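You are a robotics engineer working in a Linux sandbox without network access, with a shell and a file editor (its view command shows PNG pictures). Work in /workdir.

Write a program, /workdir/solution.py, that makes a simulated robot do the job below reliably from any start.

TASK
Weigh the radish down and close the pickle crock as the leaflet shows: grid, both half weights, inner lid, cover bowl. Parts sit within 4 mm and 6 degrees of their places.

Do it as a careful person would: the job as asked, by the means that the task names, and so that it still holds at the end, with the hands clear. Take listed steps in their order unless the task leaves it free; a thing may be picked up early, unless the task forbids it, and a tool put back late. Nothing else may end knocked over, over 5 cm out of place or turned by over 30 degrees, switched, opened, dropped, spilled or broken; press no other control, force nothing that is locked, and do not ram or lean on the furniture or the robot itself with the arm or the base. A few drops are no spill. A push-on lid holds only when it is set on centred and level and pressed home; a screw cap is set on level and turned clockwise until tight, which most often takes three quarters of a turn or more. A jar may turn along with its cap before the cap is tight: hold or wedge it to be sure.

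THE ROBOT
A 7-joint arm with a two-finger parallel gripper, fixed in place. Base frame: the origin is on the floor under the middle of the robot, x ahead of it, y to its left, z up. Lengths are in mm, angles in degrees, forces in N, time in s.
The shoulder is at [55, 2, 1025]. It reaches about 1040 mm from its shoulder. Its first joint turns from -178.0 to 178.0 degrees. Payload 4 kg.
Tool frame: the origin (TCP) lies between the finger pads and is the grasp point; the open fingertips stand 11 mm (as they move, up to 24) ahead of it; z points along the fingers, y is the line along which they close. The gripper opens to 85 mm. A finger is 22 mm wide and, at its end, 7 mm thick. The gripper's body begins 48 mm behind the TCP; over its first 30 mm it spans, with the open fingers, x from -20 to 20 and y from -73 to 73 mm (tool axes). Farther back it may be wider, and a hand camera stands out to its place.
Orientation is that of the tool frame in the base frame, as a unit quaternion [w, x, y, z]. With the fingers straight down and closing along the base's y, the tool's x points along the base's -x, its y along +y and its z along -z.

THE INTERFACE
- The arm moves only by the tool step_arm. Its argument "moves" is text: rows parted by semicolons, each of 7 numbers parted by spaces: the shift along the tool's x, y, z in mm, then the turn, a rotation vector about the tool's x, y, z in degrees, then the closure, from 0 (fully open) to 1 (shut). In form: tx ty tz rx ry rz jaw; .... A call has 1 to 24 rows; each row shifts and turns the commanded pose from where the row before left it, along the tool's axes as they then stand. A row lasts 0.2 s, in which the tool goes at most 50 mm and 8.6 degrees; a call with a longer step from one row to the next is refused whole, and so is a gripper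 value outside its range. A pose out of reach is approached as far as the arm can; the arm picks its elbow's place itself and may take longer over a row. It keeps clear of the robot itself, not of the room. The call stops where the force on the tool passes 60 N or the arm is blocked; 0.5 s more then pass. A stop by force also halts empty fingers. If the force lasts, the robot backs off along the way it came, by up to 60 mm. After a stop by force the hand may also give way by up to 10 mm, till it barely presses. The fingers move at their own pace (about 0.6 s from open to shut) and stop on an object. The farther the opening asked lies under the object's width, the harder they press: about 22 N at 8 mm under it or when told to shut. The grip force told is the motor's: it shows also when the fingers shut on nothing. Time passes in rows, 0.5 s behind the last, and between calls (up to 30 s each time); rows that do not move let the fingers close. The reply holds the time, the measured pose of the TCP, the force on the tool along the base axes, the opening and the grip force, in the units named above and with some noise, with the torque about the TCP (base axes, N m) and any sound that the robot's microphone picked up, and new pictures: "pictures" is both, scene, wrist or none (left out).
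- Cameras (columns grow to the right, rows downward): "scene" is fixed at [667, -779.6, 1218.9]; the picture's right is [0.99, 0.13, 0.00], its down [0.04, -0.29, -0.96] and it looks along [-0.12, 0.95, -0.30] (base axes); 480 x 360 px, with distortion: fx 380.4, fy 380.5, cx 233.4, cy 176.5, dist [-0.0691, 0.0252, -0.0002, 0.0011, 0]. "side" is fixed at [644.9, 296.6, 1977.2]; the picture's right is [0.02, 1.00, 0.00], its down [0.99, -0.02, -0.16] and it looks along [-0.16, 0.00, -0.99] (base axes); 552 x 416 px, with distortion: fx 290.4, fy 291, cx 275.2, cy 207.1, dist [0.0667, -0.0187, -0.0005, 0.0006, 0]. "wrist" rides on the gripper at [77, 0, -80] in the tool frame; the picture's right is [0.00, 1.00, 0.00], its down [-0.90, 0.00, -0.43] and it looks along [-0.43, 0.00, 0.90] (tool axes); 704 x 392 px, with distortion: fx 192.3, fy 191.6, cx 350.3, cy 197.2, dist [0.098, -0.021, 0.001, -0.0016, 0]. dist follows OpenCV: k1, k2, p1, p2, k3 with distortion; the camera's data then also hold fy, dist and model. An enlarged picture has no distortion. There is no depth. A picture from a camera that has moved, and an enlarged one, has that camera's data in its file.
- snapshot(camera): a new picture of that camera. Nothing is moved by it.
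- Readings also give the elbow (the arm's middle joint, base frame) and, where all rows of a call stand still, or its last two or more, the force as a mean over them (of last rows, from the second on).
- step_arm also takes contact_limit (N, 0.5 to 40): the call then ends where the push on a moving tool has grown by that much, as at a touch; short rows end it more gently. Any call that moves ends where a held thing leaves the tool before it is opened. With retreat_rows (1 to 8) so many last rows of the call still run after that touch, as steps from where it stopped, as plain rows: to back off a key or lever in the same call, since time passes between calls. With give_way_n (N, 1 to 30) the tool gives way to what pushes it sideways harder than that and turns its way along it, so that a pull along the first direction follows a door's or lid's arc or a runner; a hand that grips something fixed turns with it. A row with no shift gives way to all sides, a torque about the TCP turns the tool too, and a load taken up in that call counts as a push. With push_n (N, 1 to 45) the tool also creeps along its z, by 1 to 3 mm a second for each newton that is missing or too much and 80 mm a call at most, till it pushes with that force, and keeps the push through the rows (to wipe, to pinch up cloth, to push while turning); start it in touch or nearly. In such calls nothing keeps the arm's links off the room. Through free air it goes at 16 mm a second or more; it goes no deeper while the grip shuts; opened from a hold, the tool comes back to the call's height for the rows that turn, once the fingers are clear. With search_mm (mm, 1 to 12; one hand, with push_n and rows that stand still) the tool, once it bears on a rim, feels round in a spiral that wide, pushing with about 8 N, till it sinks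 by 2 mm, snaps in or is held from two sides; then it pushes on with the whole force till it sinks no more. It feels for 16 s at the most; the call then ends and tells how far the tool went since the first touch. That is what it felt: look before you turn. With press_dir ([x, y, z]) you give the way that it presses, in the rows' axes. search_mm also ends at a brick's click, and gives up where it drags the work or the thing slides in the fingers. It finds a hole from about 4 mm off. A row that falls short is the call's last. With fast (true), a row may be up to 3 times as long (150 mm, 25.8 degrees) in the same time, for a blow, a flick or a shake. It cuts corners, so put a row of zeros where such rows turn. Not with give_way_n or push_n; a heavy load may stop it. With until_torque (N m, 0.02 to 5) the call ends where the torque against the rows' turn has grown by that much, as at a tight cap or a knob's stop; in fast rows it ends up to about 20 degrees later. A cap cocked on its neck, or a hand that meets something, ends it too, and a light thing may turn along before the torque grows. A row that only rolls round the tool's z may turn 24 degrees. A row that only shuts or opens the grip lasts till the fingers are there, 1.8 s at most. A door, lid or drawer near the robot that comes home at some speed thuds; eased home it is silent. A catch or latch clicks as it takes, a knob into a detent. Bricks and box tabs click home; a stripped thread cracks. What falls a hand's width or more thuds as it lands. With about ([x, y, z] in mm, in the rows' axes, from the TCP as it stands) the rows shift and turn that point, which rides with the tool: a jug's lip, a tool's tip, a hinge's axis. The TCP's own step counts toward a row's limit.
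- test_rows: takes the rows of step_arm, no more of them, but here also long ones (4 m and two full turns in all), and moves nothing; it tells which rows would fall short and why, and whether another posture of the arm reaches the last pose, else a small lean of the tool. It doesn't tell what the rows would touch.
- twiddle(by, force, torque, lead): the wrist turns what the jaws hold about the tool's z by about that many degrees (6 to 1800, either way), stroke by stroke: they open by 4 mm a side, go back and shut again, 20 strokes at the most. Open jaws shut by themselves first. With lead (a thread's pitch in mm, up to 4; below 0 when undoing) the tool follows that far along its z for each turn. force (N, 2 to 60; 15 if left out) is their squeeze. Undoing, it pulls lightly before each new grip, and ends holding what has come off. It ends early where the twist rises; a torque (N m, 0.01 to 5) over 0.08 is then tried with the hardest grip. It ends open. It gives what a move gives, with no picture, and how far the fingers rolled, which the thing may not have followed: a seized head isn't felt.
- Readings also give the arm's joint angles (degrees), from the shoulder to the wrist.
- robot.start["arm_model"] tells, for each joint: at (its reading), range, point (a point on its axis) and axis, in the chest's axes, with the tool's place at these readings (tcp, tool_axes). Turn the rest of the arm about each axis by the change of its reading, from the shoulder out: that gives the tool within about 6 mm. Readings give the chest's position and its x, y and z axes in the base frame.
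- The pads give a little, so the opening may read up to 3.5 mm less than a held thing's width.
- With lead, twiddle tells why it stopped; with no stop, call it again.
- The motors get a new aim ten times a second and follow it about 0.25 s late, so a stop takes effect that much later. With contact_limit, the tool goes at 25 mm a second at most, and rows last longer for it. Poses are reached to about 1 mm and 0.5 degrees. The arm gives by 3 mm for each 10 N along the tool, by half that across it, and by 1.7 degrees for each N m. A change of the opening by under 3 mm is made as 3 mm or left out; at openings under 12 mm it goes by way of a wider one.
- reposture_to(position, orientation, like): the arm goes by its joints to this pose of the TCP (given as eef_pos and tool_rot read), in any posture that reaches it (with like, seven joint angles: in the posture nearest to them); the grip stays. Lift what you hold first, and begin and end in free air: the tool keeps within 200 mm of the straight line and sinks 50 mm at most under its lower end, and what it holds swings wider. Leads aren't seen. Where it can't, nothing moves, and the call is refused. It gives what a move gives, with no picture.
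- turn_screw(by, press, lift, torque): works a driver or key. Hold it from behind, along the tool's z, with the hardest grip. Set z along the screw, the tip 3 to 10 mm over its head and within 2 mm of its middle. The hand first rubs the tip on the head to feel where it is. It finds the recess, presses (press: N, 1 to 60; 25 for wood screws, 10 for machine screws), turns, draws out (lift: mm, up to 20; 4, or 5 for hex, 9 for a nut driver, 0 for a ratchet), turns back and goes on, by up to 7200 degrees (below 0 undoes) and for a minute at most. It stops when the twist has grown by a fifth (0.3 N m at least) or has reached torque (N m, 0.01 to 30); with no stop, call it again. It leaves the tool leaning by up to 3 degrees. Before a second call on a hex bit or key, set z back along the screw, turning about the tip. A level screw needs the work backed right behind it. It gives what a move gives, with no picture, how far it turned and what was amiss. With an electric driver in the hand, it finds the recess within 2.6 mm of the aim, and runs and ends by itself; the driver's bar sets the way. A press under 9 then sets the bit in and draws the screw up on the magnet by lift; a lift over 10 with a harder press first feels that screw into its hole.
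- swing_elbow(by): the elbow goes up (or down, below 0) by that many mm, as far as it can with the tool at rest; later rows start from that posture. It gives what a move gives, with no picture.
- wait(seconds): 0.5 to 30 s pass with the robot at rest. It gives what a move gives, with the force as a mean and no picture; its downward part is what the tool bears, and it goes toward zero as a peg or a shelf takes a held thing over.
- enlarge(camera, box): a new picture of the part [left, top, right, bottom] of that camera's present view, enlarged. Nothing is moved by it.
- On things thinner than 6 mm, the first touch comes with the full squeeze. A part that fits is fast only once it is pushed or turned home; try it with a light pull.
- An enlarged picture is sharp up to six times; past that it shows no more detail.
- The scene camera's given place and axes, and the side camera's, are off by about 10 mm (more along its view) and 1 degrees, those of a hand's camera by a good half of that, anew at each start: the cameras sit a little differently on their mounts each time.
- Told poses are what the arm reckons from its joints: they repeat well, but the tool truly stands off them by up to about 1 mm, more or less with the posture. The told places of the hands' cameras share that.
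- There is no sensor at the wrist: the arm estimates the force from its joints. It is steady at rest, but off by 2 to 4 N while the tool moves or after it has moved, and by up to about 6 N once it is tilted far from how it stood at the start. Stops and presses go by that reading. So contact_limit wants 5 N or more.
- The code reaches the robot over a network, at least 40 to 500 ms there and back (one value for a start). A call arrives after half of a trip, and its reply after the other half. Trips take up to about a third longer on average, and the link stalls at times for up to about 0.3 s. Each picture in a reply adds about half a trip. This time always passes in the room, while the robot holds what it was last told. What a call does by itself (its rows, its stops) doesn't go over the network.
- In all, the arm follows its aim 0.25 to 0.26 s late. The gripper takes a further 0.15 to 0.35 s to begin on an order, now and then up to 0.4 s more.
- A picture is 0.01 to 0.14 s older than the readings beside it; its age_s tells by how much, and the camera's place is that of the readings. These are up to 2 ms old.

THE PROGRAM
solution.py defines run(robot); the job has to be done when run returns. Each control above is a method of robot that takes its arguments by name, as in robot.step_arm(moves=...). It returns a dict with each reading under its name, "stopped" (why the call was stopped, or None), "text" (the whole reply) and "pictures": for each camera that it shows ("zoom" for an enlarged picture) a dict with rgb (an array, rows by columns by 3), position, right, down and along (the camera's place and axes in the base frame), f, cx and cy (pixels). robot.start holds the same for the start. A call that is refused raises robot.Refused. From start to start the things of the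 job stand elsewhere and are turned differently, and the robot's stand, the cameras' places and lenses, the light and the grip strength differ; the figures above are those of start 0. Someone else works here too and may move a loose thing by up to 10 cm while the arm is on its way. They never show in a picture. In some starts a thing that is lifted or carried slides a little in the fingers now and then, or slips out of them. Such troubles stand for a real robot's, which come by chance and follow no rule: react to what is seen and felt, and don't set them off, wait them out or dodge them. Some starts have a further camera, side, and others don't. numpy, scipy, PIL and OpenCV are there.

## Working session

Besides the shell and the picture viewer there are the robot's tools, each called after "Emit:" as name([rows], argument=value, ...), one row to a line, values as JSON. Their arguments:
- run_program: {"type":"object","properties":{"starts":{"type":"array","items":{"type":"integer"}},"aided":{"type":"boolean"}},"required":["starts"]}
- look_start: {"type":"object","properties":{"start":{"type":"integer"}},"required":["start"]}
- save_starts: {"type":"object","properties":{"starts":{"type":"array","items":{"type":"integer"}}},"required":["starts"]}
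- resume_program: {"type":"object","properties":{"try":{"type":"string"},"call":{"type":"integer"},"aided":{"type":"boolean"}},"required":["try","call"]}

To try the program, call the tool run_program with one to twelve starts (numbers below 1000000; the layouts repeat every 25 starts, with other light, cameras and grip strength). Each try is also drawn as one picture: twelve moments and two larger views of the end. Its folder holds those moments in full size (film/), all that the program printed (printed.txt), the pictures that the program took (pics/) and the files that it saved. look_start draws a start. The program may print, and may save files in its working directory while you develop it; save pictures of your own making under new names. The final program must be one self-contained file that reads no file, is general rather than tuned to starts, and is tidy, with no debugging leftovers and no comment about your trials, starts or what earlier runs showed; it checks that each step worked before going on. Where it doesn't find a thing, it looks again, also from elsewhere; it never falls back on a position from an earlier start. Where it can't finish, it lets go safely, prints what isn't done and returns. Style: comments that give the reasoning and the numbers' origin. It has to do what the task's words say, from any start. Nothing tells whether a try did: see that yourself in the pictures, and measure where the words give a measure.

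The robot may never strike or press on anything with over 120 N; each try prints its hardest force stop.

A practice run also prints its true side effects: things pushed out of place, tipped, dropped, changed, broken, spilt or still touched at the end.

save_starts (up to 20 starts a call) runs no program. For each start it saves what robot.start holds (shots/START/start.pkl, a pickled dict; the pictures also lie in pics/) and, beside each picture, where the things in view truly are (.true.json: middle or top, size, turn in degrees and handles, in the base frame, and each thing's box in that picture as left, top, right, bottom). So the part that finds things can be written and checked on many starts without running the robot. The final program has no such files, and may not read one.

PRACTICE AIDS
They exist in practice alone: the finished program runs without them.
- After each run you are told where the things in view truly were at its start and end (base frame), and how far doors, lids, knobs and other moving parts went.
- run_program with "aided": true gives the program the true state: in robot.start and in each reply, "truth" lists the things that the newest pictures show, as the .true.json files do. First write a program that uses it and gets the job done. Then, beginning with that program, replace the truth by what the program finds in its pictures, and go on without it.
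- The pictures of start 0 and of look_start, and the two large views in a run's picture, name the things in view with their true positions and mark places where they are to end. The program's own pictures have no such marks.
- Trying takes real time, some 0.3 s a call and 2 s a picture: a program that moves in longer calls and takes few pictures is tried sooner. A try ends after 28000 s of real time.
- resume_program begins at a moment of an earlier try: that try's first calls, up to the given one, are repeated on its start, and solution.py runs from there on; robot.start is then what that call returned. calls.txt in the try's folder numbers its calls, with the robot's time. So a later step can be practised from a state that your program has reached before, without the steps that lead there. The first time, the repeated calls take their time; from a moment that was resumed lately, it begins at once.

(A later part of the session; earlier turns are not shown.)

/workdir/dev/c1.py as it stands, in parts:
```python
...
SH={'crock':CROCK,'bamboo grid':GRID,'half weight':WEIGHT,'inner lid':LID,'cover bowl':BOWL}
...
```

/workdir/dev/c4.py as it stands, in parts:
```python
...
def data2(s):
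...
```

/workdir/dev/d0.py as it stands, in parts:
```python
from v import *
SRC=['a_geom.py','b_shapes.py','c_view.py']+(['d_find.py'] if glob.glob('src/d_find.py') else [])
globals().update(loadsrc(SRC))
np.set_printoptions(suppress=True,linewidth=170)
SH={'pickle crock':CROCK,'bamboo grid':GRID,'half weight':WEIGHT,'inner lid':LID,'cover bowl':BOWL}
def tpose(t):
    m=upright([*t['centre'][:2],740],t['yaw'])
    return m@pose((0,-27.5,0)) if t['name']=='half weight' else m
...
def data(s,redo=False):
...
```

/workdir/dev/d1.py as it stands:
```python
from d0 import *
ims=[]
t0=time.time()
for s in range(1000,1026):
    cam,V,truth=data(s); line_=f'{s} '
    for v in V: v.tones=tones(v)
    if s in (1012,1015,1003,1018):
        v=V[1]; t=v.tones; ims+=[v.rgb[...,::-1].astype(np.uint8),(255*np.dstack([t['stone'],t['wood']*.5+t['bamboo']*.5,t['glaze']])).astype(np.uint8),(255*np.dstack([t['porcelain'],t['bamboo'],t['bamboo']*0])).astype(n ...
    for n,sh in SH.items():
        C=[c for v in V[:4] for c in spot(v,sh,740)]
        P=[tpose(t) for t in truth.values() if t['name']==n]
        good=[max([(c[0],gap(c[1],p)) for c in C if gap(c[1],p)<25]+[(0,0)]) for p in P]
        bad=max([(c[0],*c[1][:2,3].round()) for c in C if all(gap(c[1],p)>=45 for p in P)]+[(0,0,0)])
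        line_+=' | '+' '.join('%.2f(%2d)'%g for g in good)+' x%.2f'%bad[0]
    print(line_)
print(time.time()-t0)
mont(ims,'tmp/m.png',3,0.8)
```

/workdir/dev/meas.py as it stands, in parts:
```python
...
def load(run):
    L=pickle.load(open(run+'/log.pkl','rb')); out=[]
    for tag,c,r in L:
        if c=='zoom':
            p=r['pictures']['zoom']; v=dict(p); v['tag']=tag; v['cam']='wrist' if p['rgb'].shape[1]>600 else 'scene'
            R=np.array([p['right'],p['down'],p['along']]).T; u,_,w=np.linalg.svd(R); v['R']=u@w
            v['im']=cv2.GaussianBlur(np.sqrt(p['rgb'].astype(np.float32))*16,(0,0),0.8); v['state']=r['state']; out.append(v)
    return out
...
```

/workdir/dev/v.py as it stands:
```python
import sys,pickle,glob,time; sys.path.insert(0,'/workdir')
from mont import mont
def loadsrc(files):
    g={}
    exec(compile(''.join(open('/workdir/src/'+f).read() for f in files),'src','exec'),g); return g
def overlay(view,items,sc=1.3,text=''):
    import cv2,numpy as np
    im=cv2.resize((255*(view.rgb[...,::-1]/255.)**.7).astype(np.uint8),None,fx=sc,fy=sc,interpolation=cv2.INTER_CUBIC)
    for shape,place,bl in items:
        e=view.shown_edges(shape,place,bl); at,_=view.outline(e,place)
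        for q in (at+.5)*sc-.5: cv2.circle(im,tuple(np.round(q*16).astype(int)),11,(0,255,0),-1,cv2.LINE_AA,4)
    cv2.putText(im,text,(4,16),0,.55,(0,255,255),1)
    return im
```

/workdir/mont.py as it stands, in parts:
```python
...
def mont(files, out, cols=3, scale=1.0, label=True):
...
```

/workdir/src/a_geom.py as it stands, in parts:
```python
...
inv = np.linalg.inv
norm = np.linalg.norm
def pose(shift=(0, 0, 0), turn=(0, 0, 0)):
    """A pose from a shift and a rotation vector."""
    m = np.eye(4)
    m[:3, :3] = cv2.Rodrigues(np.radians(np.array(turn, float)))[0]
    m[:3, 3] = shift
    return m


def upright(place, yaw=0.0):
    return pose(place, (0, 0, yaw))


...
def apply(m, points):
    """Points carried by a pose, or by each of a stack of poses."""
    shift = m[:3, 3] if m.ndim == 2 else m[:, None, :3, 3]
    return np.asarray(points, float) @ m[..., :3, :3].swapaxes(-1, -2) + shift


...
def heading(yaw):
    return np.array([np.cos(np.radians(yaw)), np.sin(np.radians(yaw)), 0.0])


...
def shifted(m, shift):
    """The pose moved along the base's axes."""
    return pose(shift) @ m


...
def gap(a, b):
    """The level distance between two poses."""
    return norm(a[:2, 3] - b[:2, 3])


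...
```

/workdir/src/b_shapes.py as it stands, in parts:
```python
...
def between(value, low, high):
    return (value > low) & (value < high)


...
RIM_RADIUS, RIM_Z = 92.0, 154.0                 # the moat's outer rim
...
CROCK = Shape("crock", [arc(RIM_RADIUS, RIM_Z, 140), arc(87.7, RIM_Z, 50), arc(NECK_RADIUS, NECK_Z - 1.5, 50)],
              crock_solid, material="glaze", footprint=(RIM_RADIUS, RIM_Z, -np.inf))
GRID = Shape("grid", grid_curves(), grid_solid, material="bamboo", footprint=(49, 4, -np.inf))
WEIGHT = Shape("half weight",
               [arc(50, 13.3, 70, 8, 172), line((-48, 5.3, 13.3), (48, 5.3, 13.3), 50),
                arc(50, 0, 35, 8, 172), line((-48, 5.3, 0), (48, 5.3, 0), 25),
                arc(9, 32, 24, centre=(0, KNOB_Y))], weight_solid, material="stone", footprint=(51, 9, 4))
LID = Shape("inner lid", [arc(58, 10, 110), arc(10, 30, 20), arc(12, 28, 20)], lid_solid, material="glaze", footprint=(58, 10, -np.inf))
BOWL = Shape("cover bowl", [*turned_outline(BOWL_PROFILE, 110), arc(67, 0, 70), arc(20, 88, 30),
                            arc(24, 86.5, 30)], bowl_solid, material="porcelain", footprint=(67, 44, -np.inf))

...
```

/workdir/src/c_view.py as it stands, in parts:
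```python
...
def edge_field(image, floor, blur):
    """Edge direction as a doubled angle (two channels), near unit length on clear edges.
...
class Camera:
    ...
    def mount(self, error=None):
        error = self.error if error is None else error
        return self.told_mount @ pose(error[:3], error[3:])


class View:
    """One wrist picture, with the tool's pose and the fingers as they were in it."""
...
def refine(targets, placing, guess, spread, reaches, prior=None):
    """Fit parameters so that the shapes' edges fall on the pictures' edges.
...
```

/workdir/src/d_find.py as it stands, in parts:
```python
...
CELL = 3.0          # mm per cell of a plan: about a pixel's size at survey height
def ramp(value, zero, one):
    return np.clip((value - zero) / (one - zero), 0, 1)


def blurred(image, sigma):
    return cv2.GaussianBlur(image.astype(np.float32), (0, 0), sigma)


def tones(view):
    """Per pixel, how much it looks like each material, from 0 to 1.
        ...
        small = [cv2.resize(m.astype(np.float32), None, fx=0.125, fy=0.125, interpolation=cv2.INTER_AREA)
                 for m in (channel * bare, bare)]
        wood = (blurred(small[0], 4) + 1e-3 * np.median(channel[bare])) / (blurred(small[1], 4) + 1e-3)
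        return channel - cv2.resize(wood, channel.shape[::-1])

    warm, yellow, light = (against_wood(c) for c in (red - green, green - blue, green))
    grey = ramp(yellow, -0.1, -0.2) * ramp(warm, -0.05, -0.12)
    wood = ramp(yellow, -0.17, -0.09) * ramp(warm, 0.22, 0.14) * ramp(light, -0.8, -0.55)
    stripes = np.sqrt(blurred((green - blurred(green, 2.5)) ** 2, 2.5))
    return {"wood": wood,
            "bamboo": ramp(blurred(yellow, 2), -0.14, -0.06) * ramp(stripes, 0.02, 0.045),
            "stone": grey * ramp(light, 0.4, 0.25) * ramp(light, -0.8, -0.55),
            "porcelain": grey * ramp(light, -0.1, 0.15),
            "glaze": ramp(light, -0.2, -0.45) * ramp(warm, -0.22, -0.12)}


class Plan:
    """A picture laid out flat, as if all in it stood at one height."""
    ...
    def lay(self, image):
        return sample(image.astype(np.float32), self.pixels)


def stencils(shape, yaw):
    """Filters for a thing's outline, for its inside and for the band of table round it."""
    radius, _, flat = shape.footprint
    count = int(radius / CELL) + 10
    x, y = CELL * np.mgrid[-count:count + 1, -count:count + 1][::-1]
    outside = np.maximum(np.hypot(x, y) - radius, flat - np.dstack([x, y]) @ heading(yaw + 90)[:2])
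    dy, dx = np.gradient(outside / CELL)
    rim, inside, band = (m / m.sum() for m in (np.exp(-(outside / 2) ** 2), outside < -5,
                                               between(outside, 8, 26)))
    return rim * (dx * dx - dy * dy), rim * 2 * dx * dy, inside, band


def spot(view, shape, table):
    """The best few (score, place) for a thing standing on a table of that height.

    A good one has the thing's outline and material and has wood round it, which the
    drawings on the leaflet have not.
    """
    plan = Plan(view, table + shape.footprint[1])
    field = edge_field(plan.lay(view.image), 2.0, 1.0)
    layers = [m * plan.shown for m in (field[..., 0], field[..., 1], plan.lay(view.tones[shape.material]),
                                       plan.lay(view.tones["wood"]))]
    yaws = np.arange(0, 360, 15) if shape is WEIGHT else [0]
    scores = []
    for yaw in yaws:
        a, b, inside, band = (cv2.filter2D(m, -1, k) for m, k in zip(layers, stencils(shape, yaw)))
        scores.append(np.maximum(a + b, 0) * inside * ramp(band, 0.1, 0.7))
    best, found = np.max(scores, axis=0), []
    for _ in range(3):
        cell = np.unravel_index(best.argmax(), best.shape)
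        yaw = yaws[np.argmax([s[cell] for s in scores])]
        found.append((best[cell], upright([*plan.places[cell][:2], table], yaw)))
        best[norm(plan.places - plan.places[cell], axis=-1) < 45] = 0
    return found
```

View /workdir/tmp/m.png

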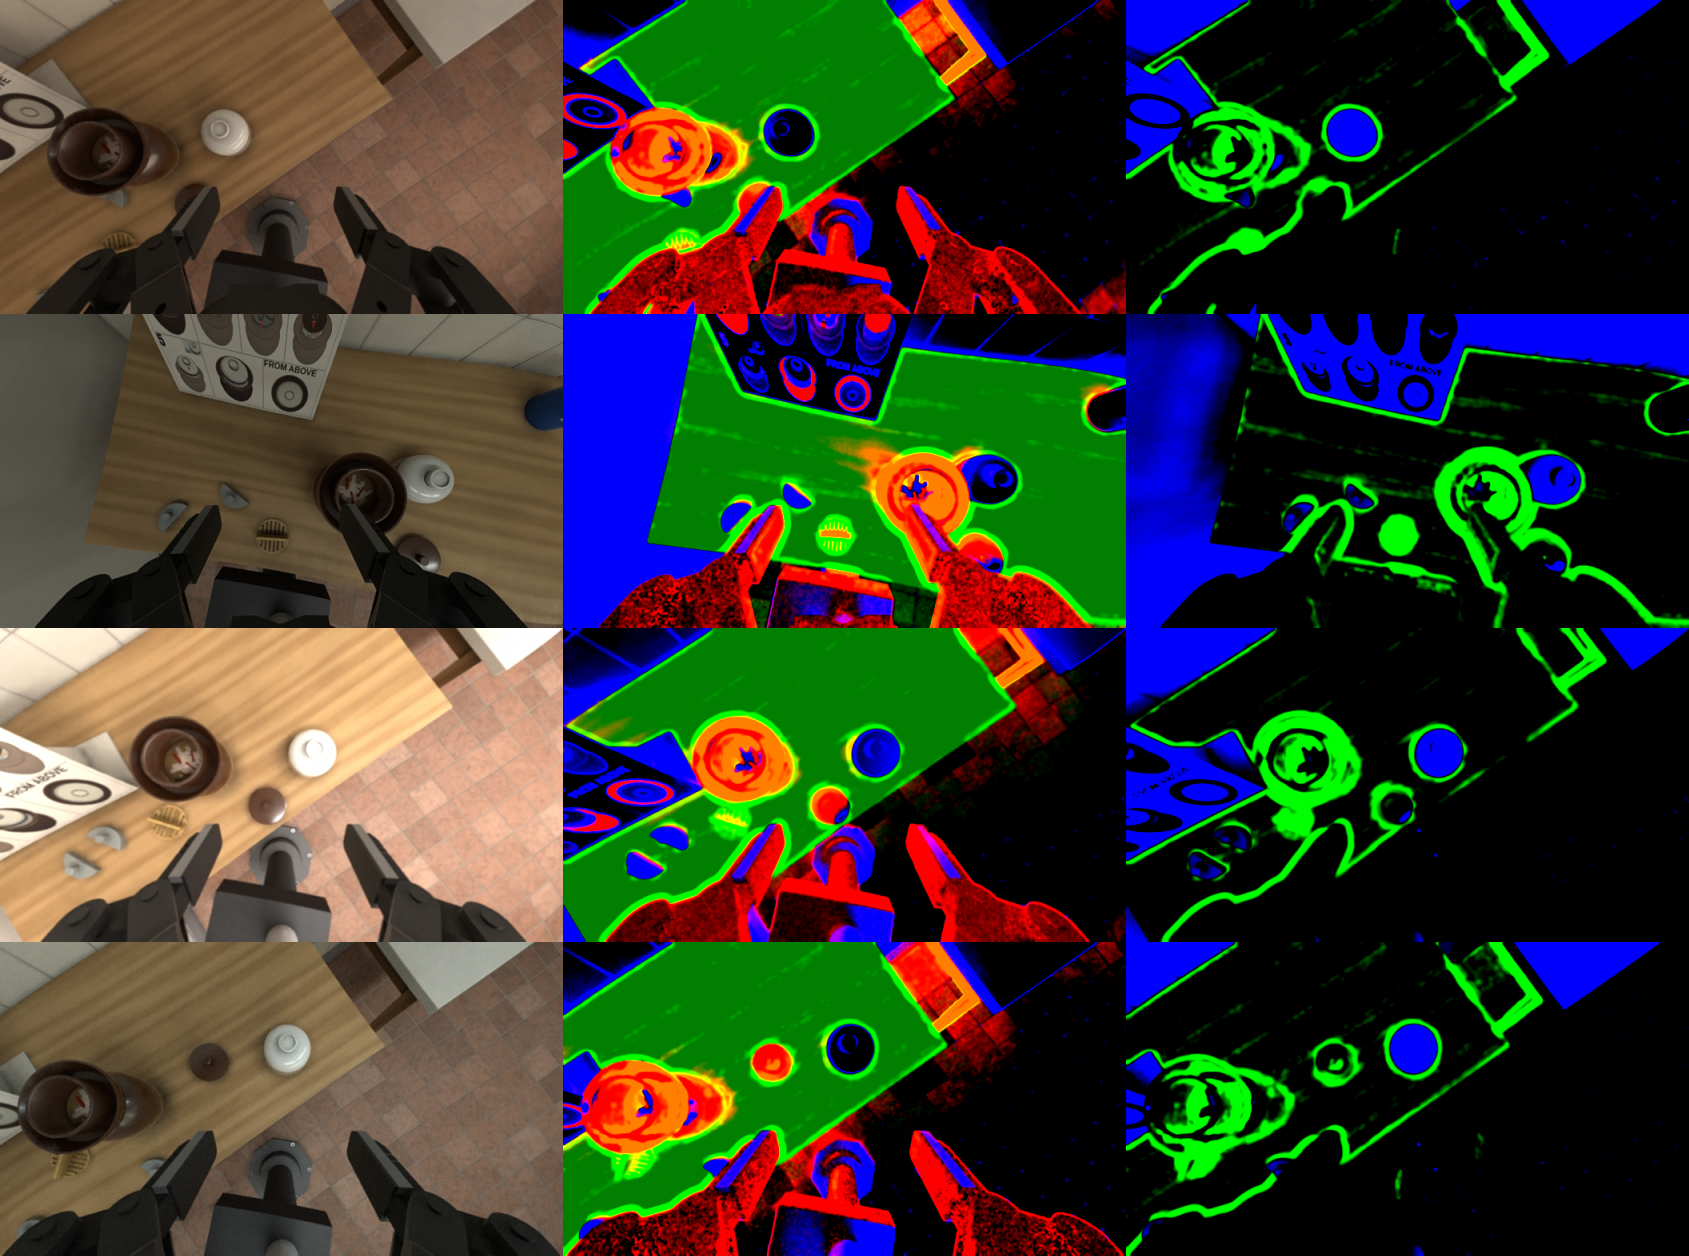

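```bash
cd /workdir; python3 - <<'E'
s=open('src/d_find.py').read()
a=s.index("def stencils"); b=s.index("def spot")
s=s[:a]+'''def stencils(shape, yaw):
    """Filters for a thing's edges (two), for its inside and for the band of table round it."""
    radius, z, flat = shape.footprint
    count = int(radius / CELL) + 10
    x, y = CELL * np.mgrid[-count:count + 1, -count:count + 1][::-1]
    outside = np.maximum(np.hypot(x, y) - radius, flat - np.dstack([x, y]) @ heading(yaw + 90)[:2])
    edges = shape.edges[np.abs(shape.edges[:, 2] - z) < 5]
    points, along = (apply(upright((0, 0, 0), yaw), edges[:, k:k + 3]) for k in (0, 3))
    near = np.exp(-((x[..., None] - points[:, 0]) ** 2 + (y[..., None] - points[:, 1]) ** 2) / 5)
    near /= near.sum()
    inside, band = outside < -5, between(outside, 8, 26)
    return (near @ (along[:, 1] ** 2 - along[:, 0] ** 2), near @ (-2 * along[:, 0] * along[:, 1]),
            inside / inside.sum(), band / band.sum())


'''+s[b:]
s=s.replace("    yaws = np.arange(0, 360, 15) if shape is WEIGHT else [0]\n","    yaws = np.arange(0, shape.period, 15)\n")
s=s.replace('"bamboo": ramp(blurred(yellow, 2), -0.14, -0.06) * ramp(stripes, 0.02, 0.045),','"bamboo": ramp(blurred(yellow, 2), -0.14, -0.06) * ramp(stripes, 0.02, 0.045)\n            * ramp(blurred(light, 3), -0.8, -0.55),')
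open('src/d_find.py','w').write(s)
s=open('src/b_shapes.py').read()
s=s.replace("footprint=(49, 4, -np.inf)","footprint=(49, 4, -np.inf), period=180").replace("footprint=(51, 9, 4)","footprint=(50, 13, 5), period=360")
s=s.replace("(RIM_RADIUS, RIM_Z, -np.inf)","(RIM_RADIUS, RIM_Z, -np.inf), period=1").replace("(58, 10, -np.inf)","(58, 10, -np.inf), period=1").replace("(67, 44, -np.inf)","(67, 44, -np.inf), period=1")
open('src/b_shapes.py','w').write(s)
E
python3 dev/d1.py
```

```text
1000  | 0.91( 2) x0.36 | 0.31(11) x0.21 | 0.86( 2) 0.85( 4) x0.64 | 0.94( 3) x0.33 | 0.95( 2) x0.26
1001  | 0.92( 0) x0.37 | 0.40( 6) x0.16 | 0.80( 1) 0.84( 2) x0.40 | 0.69( 4) x0.27 | 0.97( 1) x0.27
1002  | 0.93( 1) x0.28 | 0.35( 6) x0.15 | 0.85( 2) 0.80( 1) x0.52 | 0.57( 7) x0.25 | 0.98( 4) x0.22
1003  | 0.95( 1) x0.40 | 0.31( 8) x0.18 | 0.81( 1) 0.79( 2) x0.37 | 0.85(11) x0.28 | 0.98( 1) x0.21
1004  | 0.92( 1) x0.36 | 0.28( 0) x0.20 | 0.85( 3) 0.83( 2) x0.44 | 0.85( 9) x0.30 | 0.97( 3) x0.21
1005  | 0.94( 1) x0.27 | 0.40( 7) x0.19 | 0.82( 3) 0.86( 3) x0.42 | 0.82( 3) x0.28 | 0.98( 0) x0.27
1006  | 0.89( 2) x0.24 | 0.21(10) x0.14 | 0.85( 2) 0.85( 2) x0.46 | 0.95( 3) x0.23 | 0.95( 1) x0.27
1007  | 0.92( 0) x0.44 | 0.37( 6) x0.24 | 0.83( 2) 0.80( 1) x0.47 | 0.95( 2) x0.30 | 0.98( 3) x0.26
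1008  | 0.90( 2) x0.26 | 0.28( 8) x0.23 | 0.80( 2) 0.84( 2) x0.43 | 0.86(12) x0.23 | 0.93( 1) x0.29
1009  | 0.94( 1) x0.41 | 0.41(15) x0.16 | 0.80( 2) 0.82( 4) x0.47 | 0.94( 3) x0.21 | 0.97( 1) x0.26
1010  | 0.94( 2) x0.27 | 0.43(16) x0.19 | 0.85( 1) 0.88( 3) x0.46 | 0.75( 8) x0.21 | 0.97( 2) x0.24
1011  | 0.95( 2) x0.42 | 0.39(15) x0.18 | 0.86( 3) 0.80( 1) x0.43 | 0.76( 5) x0.22 | 0.95( 1) x0.27
1012  | 0.92( 0) x0.25 | 0.43(11) x0.14 | 0.84( 4) 0.85( 3) x0.44 | 0.65(15) x0.23 | 0.97( 0) x0.28
1013  | 0.94( 0) x0.29 | 0.28( 5) x0.14 | 0.81( 2) 0.87( 3) x0.44 | 0.95( 1) x0.24 | 0.98( 1) x0.23
1014  | 0.92( 2) x0.36 | 0.36( 7) x0.21 | 0.86( 3) 0.83( 2) x0.46 | 0.75( 2) x0.23 | 0.98( 2) x0.29
1015  | 0.93( 4) x0.46 | 0.32(13) x0.16 | 0.86( 2) 0.82( 6) x0.45 | 0.78( 3) x0.33 | 0.97( 2) x0.26
1016  | 0.95( 0) x0.38 | 0.28( 6) x0.18 | 0.84( 3) 0.80( 0) x0.57 | 0.90( 2) x0.36 | 0.97( 1) x0.18
1017  | 0.94( 2) x0.34 | 0.22( 3) x0.13 | 0.86( 0) 0.82( 2) x0.51 | 0.94( 3) x0.21 | 0.94( 2) x0.16
1018  | 0.94( 2) x0.31 | 0.45( 7) x0.20 | 0.80( 0) 0.87( 1) x0.57 | 0.95( 0) x0.33 | 0.98( 3) x0.16
1019  | 0.92( 0) x0.36 | 0.43(10) x0.17 | 0.87( 0) 0.84( 1) x0.57 | 0.94( 2) x0.26 | 0.96( 1) x0.27
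1020  | 0.90( 3) x0.46 | 0.39( 5) x0.18 | 0.84( 2) 0.85( 2) x0.55 | 0.92( 3) x0.29 | 0.94( 1) x0.25
1021  | 0.91( 1) x0.23 | 0.27( 7) x0.14 | 0.80( 3) 0.81( 0) x0.46 | 0.93( 3) x0.19 | 0.93( 5) x0.26
1022  | 0.94( 2) x0.26 | 0.16(19) x0.15 | 0.79( 0) 0.67( 6) x0.43 | 0.93( 3) x0.21 | 0.97( 2) x0.23
1023  | 0.94( 2) x0.41 | 0.33(11) x0.15 | 0.85( 0) 0.81( 3) x0.39 | 0.89( 3) x0.32 | 0.98( 3) x0.25
1024  | 0.93( 2) x0.23 | 0.39( 7) x0.19 | 0.80( 1) 0.85( 1) x0.46 | 0.92( 2) x0.28 | 0.95( 0) x0.27
1025  | 0.92( 0) x0.45 | 0.41( 9) x0.23 | 0.82( 2) 0.84( 3) x0.61 | 0.92( 2) x0.27 | 0.94( 1) x0.28
151.3277018070221
```

```bash
cd /workdir; cat > dev/d2.py <<'E'
from d0 import *
ims=[]
for s in (1022,1006,1017,1021,1015,1012):
    cam,V,truth=data(s); P=tpose(truth['bamboo grid'])
    v=min(V,key=lambda v:gap(v.eye,P)); v.tones=tones(v)
    plan=Plan(v,744); c=np.unravel_index(norm(plan.places[...,:2]-P[:2,3],axis=-1).argmin(),plan.shown.shape)
    cut=lambda m:cv2.resize(np.clip(m[c[0]-30:c[0]+30,c[1]-30:c[1]+30],0,255).astype(np.uint8),None,fx=4,fy=4,interpolation=cv2.INTER_NEAREST)
    f=edge_field(plan.lay(v.image),2.,1.)
    hsv=cv2.cvtColor(np.dstack([np.arctan2(f[...,1],f[...,0])*90/np.pi%180,255+0*f[...,0],255*norm(f,axis=-1)]).astype(np.uint8),cv2.COLOR_HSV2BGR)
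    ims+=[cut(plan.lay(v.rgb)[...,::-1]),cut(hsv),cut(255*np.dstack([plan.lay(v.tones['bamboo'])]*3))]
mont(ims,'tmp/m.png',6)
E
python3 dev/d2.py
```

```text
(no output)
```

View /workdir/tmp/m.png

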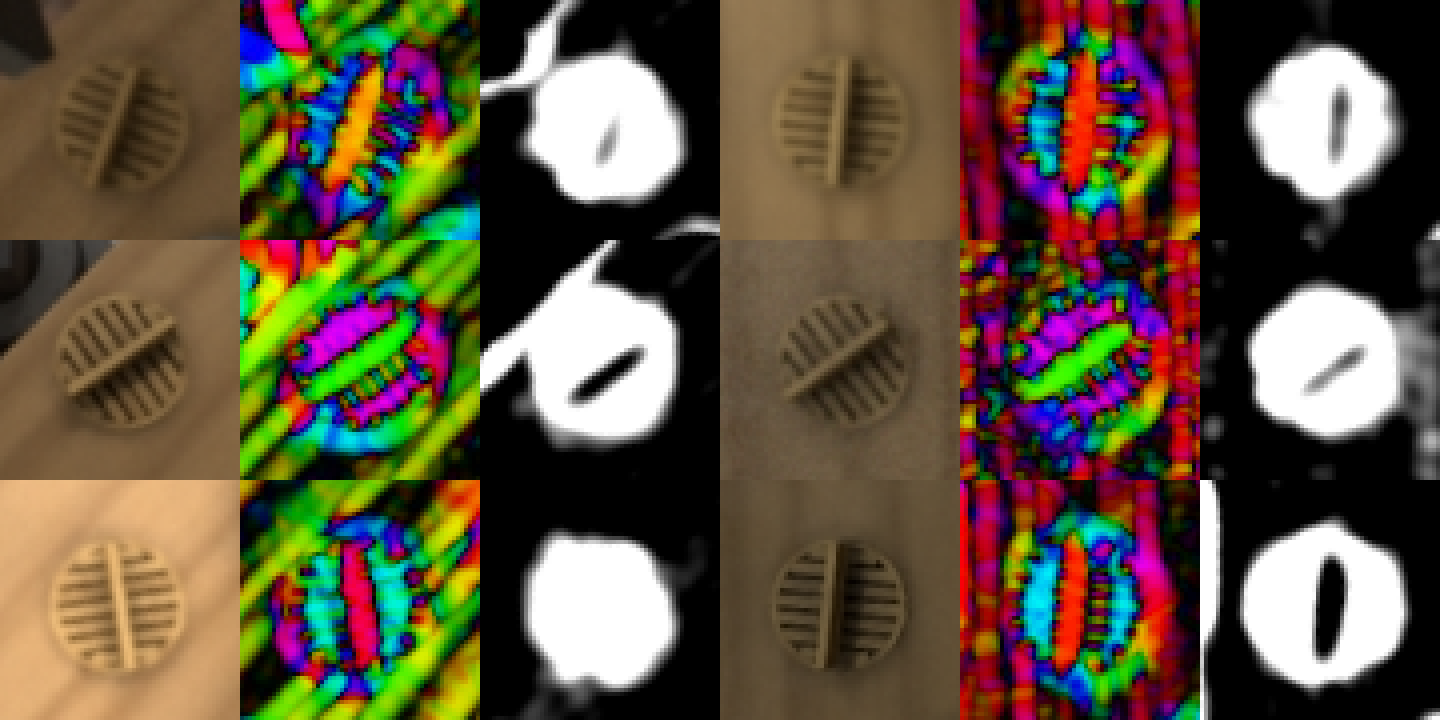

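```bash
cd /workdir; python3 - <<'E'
s=open('src/d_find.py').read()
a=s.index("    stripes = "); b=s.index('            "stone"')
s=s[:a]+'''    stripes = np.sqrt(blurred((green - blurred(green, 2.5)) ** 2, 2.5))
    # Bamboo has the wood's colour; the grid tells by being stripy all over, not just along an edge.
    stripy = ramp(stripes, 0.02, 0.045) * ramp(yellow, -0.16, -0.08) * ramp(blurred(light, 3), -0.9, -0.65)
    return {"wood": wood,
            "bamboo": ramp(blurred(stripy, 6), 0.65, 0.85),
'''+s[b:]
s=s.replace("scores.append(np.maximum(a + b, 0) * inside * ramp(band, 0.1, 0.7))","scores.append(ramp(a + b, 0, 1) ** shape.crispness * inside * ramp(band, 0.1, 0.7))")
open('src/d_find.py','w').write(s)
s=open('src/b_shapes.py').read()
s=s.replace("period=180","period=180, crispness=0.3").replace("period=360","period=360, crispness=1").replace("period=1)","period=1, crispness=1)")
open('src/b_shapes.py','w').write(s)
E
sed -i 's/for n,sh in SH.items():/for n,sh in list(SH.items())[1:2]:/' dev/d1.py; python3 dev/d1.py | paste - - - -
```

```text
1000  | 0.64( 3) x0.33	1001  | 0.76( 4) x0.28	1002  | 0.73( 4) x0.35	1003  | 0.66( 4) x0.30
1004  | 0.64( 2) x0.27	1005  | 0.78( 4) x0.38	1006  | 0.53( 3) x0.27	1007  | 0.65( 4) x0.26
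1008  | 0.68( 6) x0.45	1009  | 0.72( 6) x0.25	1010  | 0.75( 7) x0.20	1011  | 0.71( 5) x0.26
1012  | 0.71(11) x0.28	1013  | 0.63( 3) x0.25	1014  | 0.72( 5) x0.39	1015  | 0.66( 7) x0.24
1016  | 0.68( 1) x0.22	1017  | 0.63( 3) x0.19	1018  | 0.78( 4) x0.30	1019  | 0.74( 4) x0.30
1020  | 0.65( 5) x0.32	1021  | 0.65( 7) x0.32	1022  | 0.57( 2) x0.28	1023  | 0.66( 7) x0.22
1024  | 0.73( 9) x0.29	1025  | 0.74( 0) x0.38	51.442673683166504	
```

```bash
cd /workdir; cat > dev/d3.py <<'E'
from d0 import *
ims=[]
for s in (1006,1022,1015,1020):
    cam,V,truth=data(s)
    log,_=pickle.load(open(sorted(glob.glob(f'runs/0[01]*_start{s}/log.pkl'))[0],'rb'))
    tag,k,p,r=[l for l in log if l[1]=='zoom'][0]; F=View(p,cam,r['grip_width']); print(r['grip_width'])
    ims.append(overlay(F,[(F.fingers,inv(cam.mount()),[])],2.0)[60:560,300:1150])
mont(ims,'tmp/m.png',2)
out=[]
for s in range(1000,1026):
    cam,V,truth=data(s); v=V[3]; P=tpose(truth['pickle crock'])
    pl=lambda x:[(inv(v.eye)@shifted(P,x),[(v.fingers,inv(cam.mount()))])]
    x,sh,h=refine([(v,CROCK)],pl,[0,0,0],[20,20,20],(6,3,1.5,1)); out.append([*x,*sh])
print(np.array(out).round(1).T, np.std(out,0),np.mean(out,0))
E
python3 dev/d3.py
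```

```text
85.2
85.2
85.2
85.2
[[-0.4  0.1 -0.2  0.7  0.3  0.3  0.2  1.2  1.2 -0.7  0.2 -0.2 -0.9 -1.1  1.4 -1.8 -0.4 -0.5  0.3 -1.  -0.2  1.2  1.   0.2 -0.2 -0.3]
 [ 0.5 -0.  -0.3 -1.1  0.6  0.7  0.1  0.1  0.4  0.6  1.2 -0.1  1.  -0.2 -0.2  1.3 -0.2 -0.4  0.4  0.3  1.   0.   1.  -0.4  0.5  0.6]
 [-1.3 -1.  -0.7 -1.3 -0.3 -0.2 -2.6 -9.4 -0.4 -1.5 -0.7 -1.2 -1.1 -1.2 -0.3 -1.  -2.7 -0.7 -0.3 -0.7 -2.2 -1.  -7.6 -3.4 -0.4 -0.2]
 [ 0.7  0.9  0.9  0.8  0.7  0.9  0.6  0.7  0.8  0.7  0.8  0.8  0.9  0.7  0.8  0.7  0.6  0.8  0.9  0.8  0.7  0.7  0.7  0.6  0.9  0.8]] [0.77635643 0.56893862 2.14363023 0.09682246] [ 0.02100266  0.2882968  -1.66641746  0.75897436]
```

View /workdir/tmp/m.png

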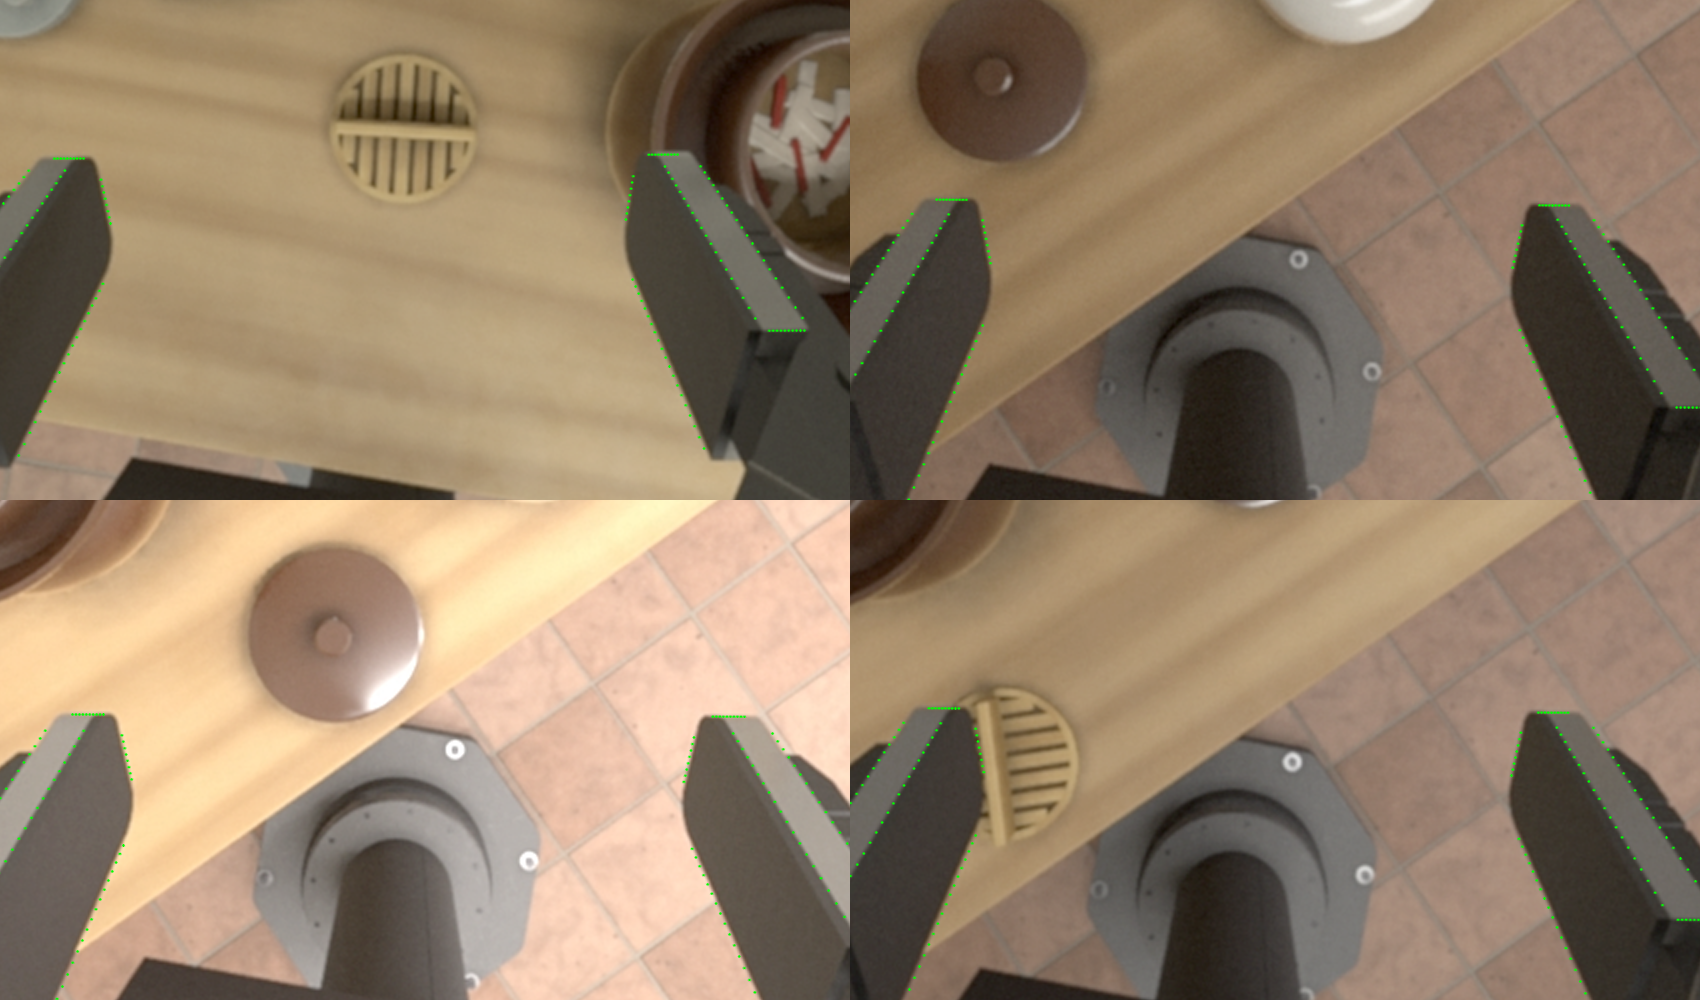

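```bash
cd /workdir; cat > dev/c6.py <<'E'
from c4 import *
np.set_printoptions(suppress=True,linewidth=160)
E=pickle.load(open('tmp/err.pkl','rb')); R={0:[],1:[]}
for s in (12,3,8,20):
    cam,V,Z,truth=data2(s); cam.error=E[s][:6]; m=cam.mount()
    for n,sh in SH.items():
        L={0:[],1:[]}
        for v in Z:
            if v.tag!=n: continue
            P=inv(v.eye)@tpose(truth[n]); bl=[(v.fingers,inv(m))]
            x,share,h=refine([(v,sh)],lambda x:[(P@upright(x[:3],x[3]),bl)],np.zeros(4),[5,5,5,2],(2,1,.5))
            P=P@upright(x[:3],x[3]); w,a,b,c=v.r['tool_rot']
            for k,t in enumerate((v.tool,pose(v.r['eef_pos'],Rotation.from_quat([a,b,c,w]).as_rotvec(degrees=True)))): L[k].append((t@m@P)[:3,3])
        if len(L[0])>1:
            for k in L: R[k]+=list(np.array(L[k])-np.mean(L[k],0))
        print(s,n,(np.array(L[0])[:,2]-740).round(1),end=' ')
    print()
for k in R: print(k,np.std(R[k],0))
E
python3 dev/c6.py
```

```text
12 crock [-0.  -0.2 -0.2  0.1  0.  -0.9 -1.2] 12 bamboo grid [-0.3  0.1] 12 half weight [-2.5 -2.4] 12 inner lid [0.3 0.7] 12 cover bowl [-0.9 -1.4 -1.2] 
3 crock [ 0.1 -0.   0.4 -0.4 -2.3] 3 bamboo grid [ 0.2  0.6 -0.3] 3 half weight [-0.1 -1.6 -1.7] 3 inner lid [0.9 0. ] 3 cover bowl [-0.8 -1.4 -1.2] 
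8 crock [-0.  -0.   0.1 -0.3 -0.2 -0.9 -1.1] 8 bamboo grid [ 0.5 -0.5] 8 half weight [-3.5 -3.4] 8 inner lid [-0.   1.1 -0.1] 8 cover bowl [-1.5 -1.5] 
20 crock [ 0.2 -0.  -0.5  0.5 -0.7 -1.  -0.7] 20 bamboo grid [ 0. -0.] 20 half weight [ 0.9 -2.5 -1.4] 20 inner lid [-0.2  0.8  0. ] 20 cover bowl [-1.5] 
0 [0.4060588  0.51370063 0.56124051]
1 [0.69423487 0.64769361 0.63794439]
```

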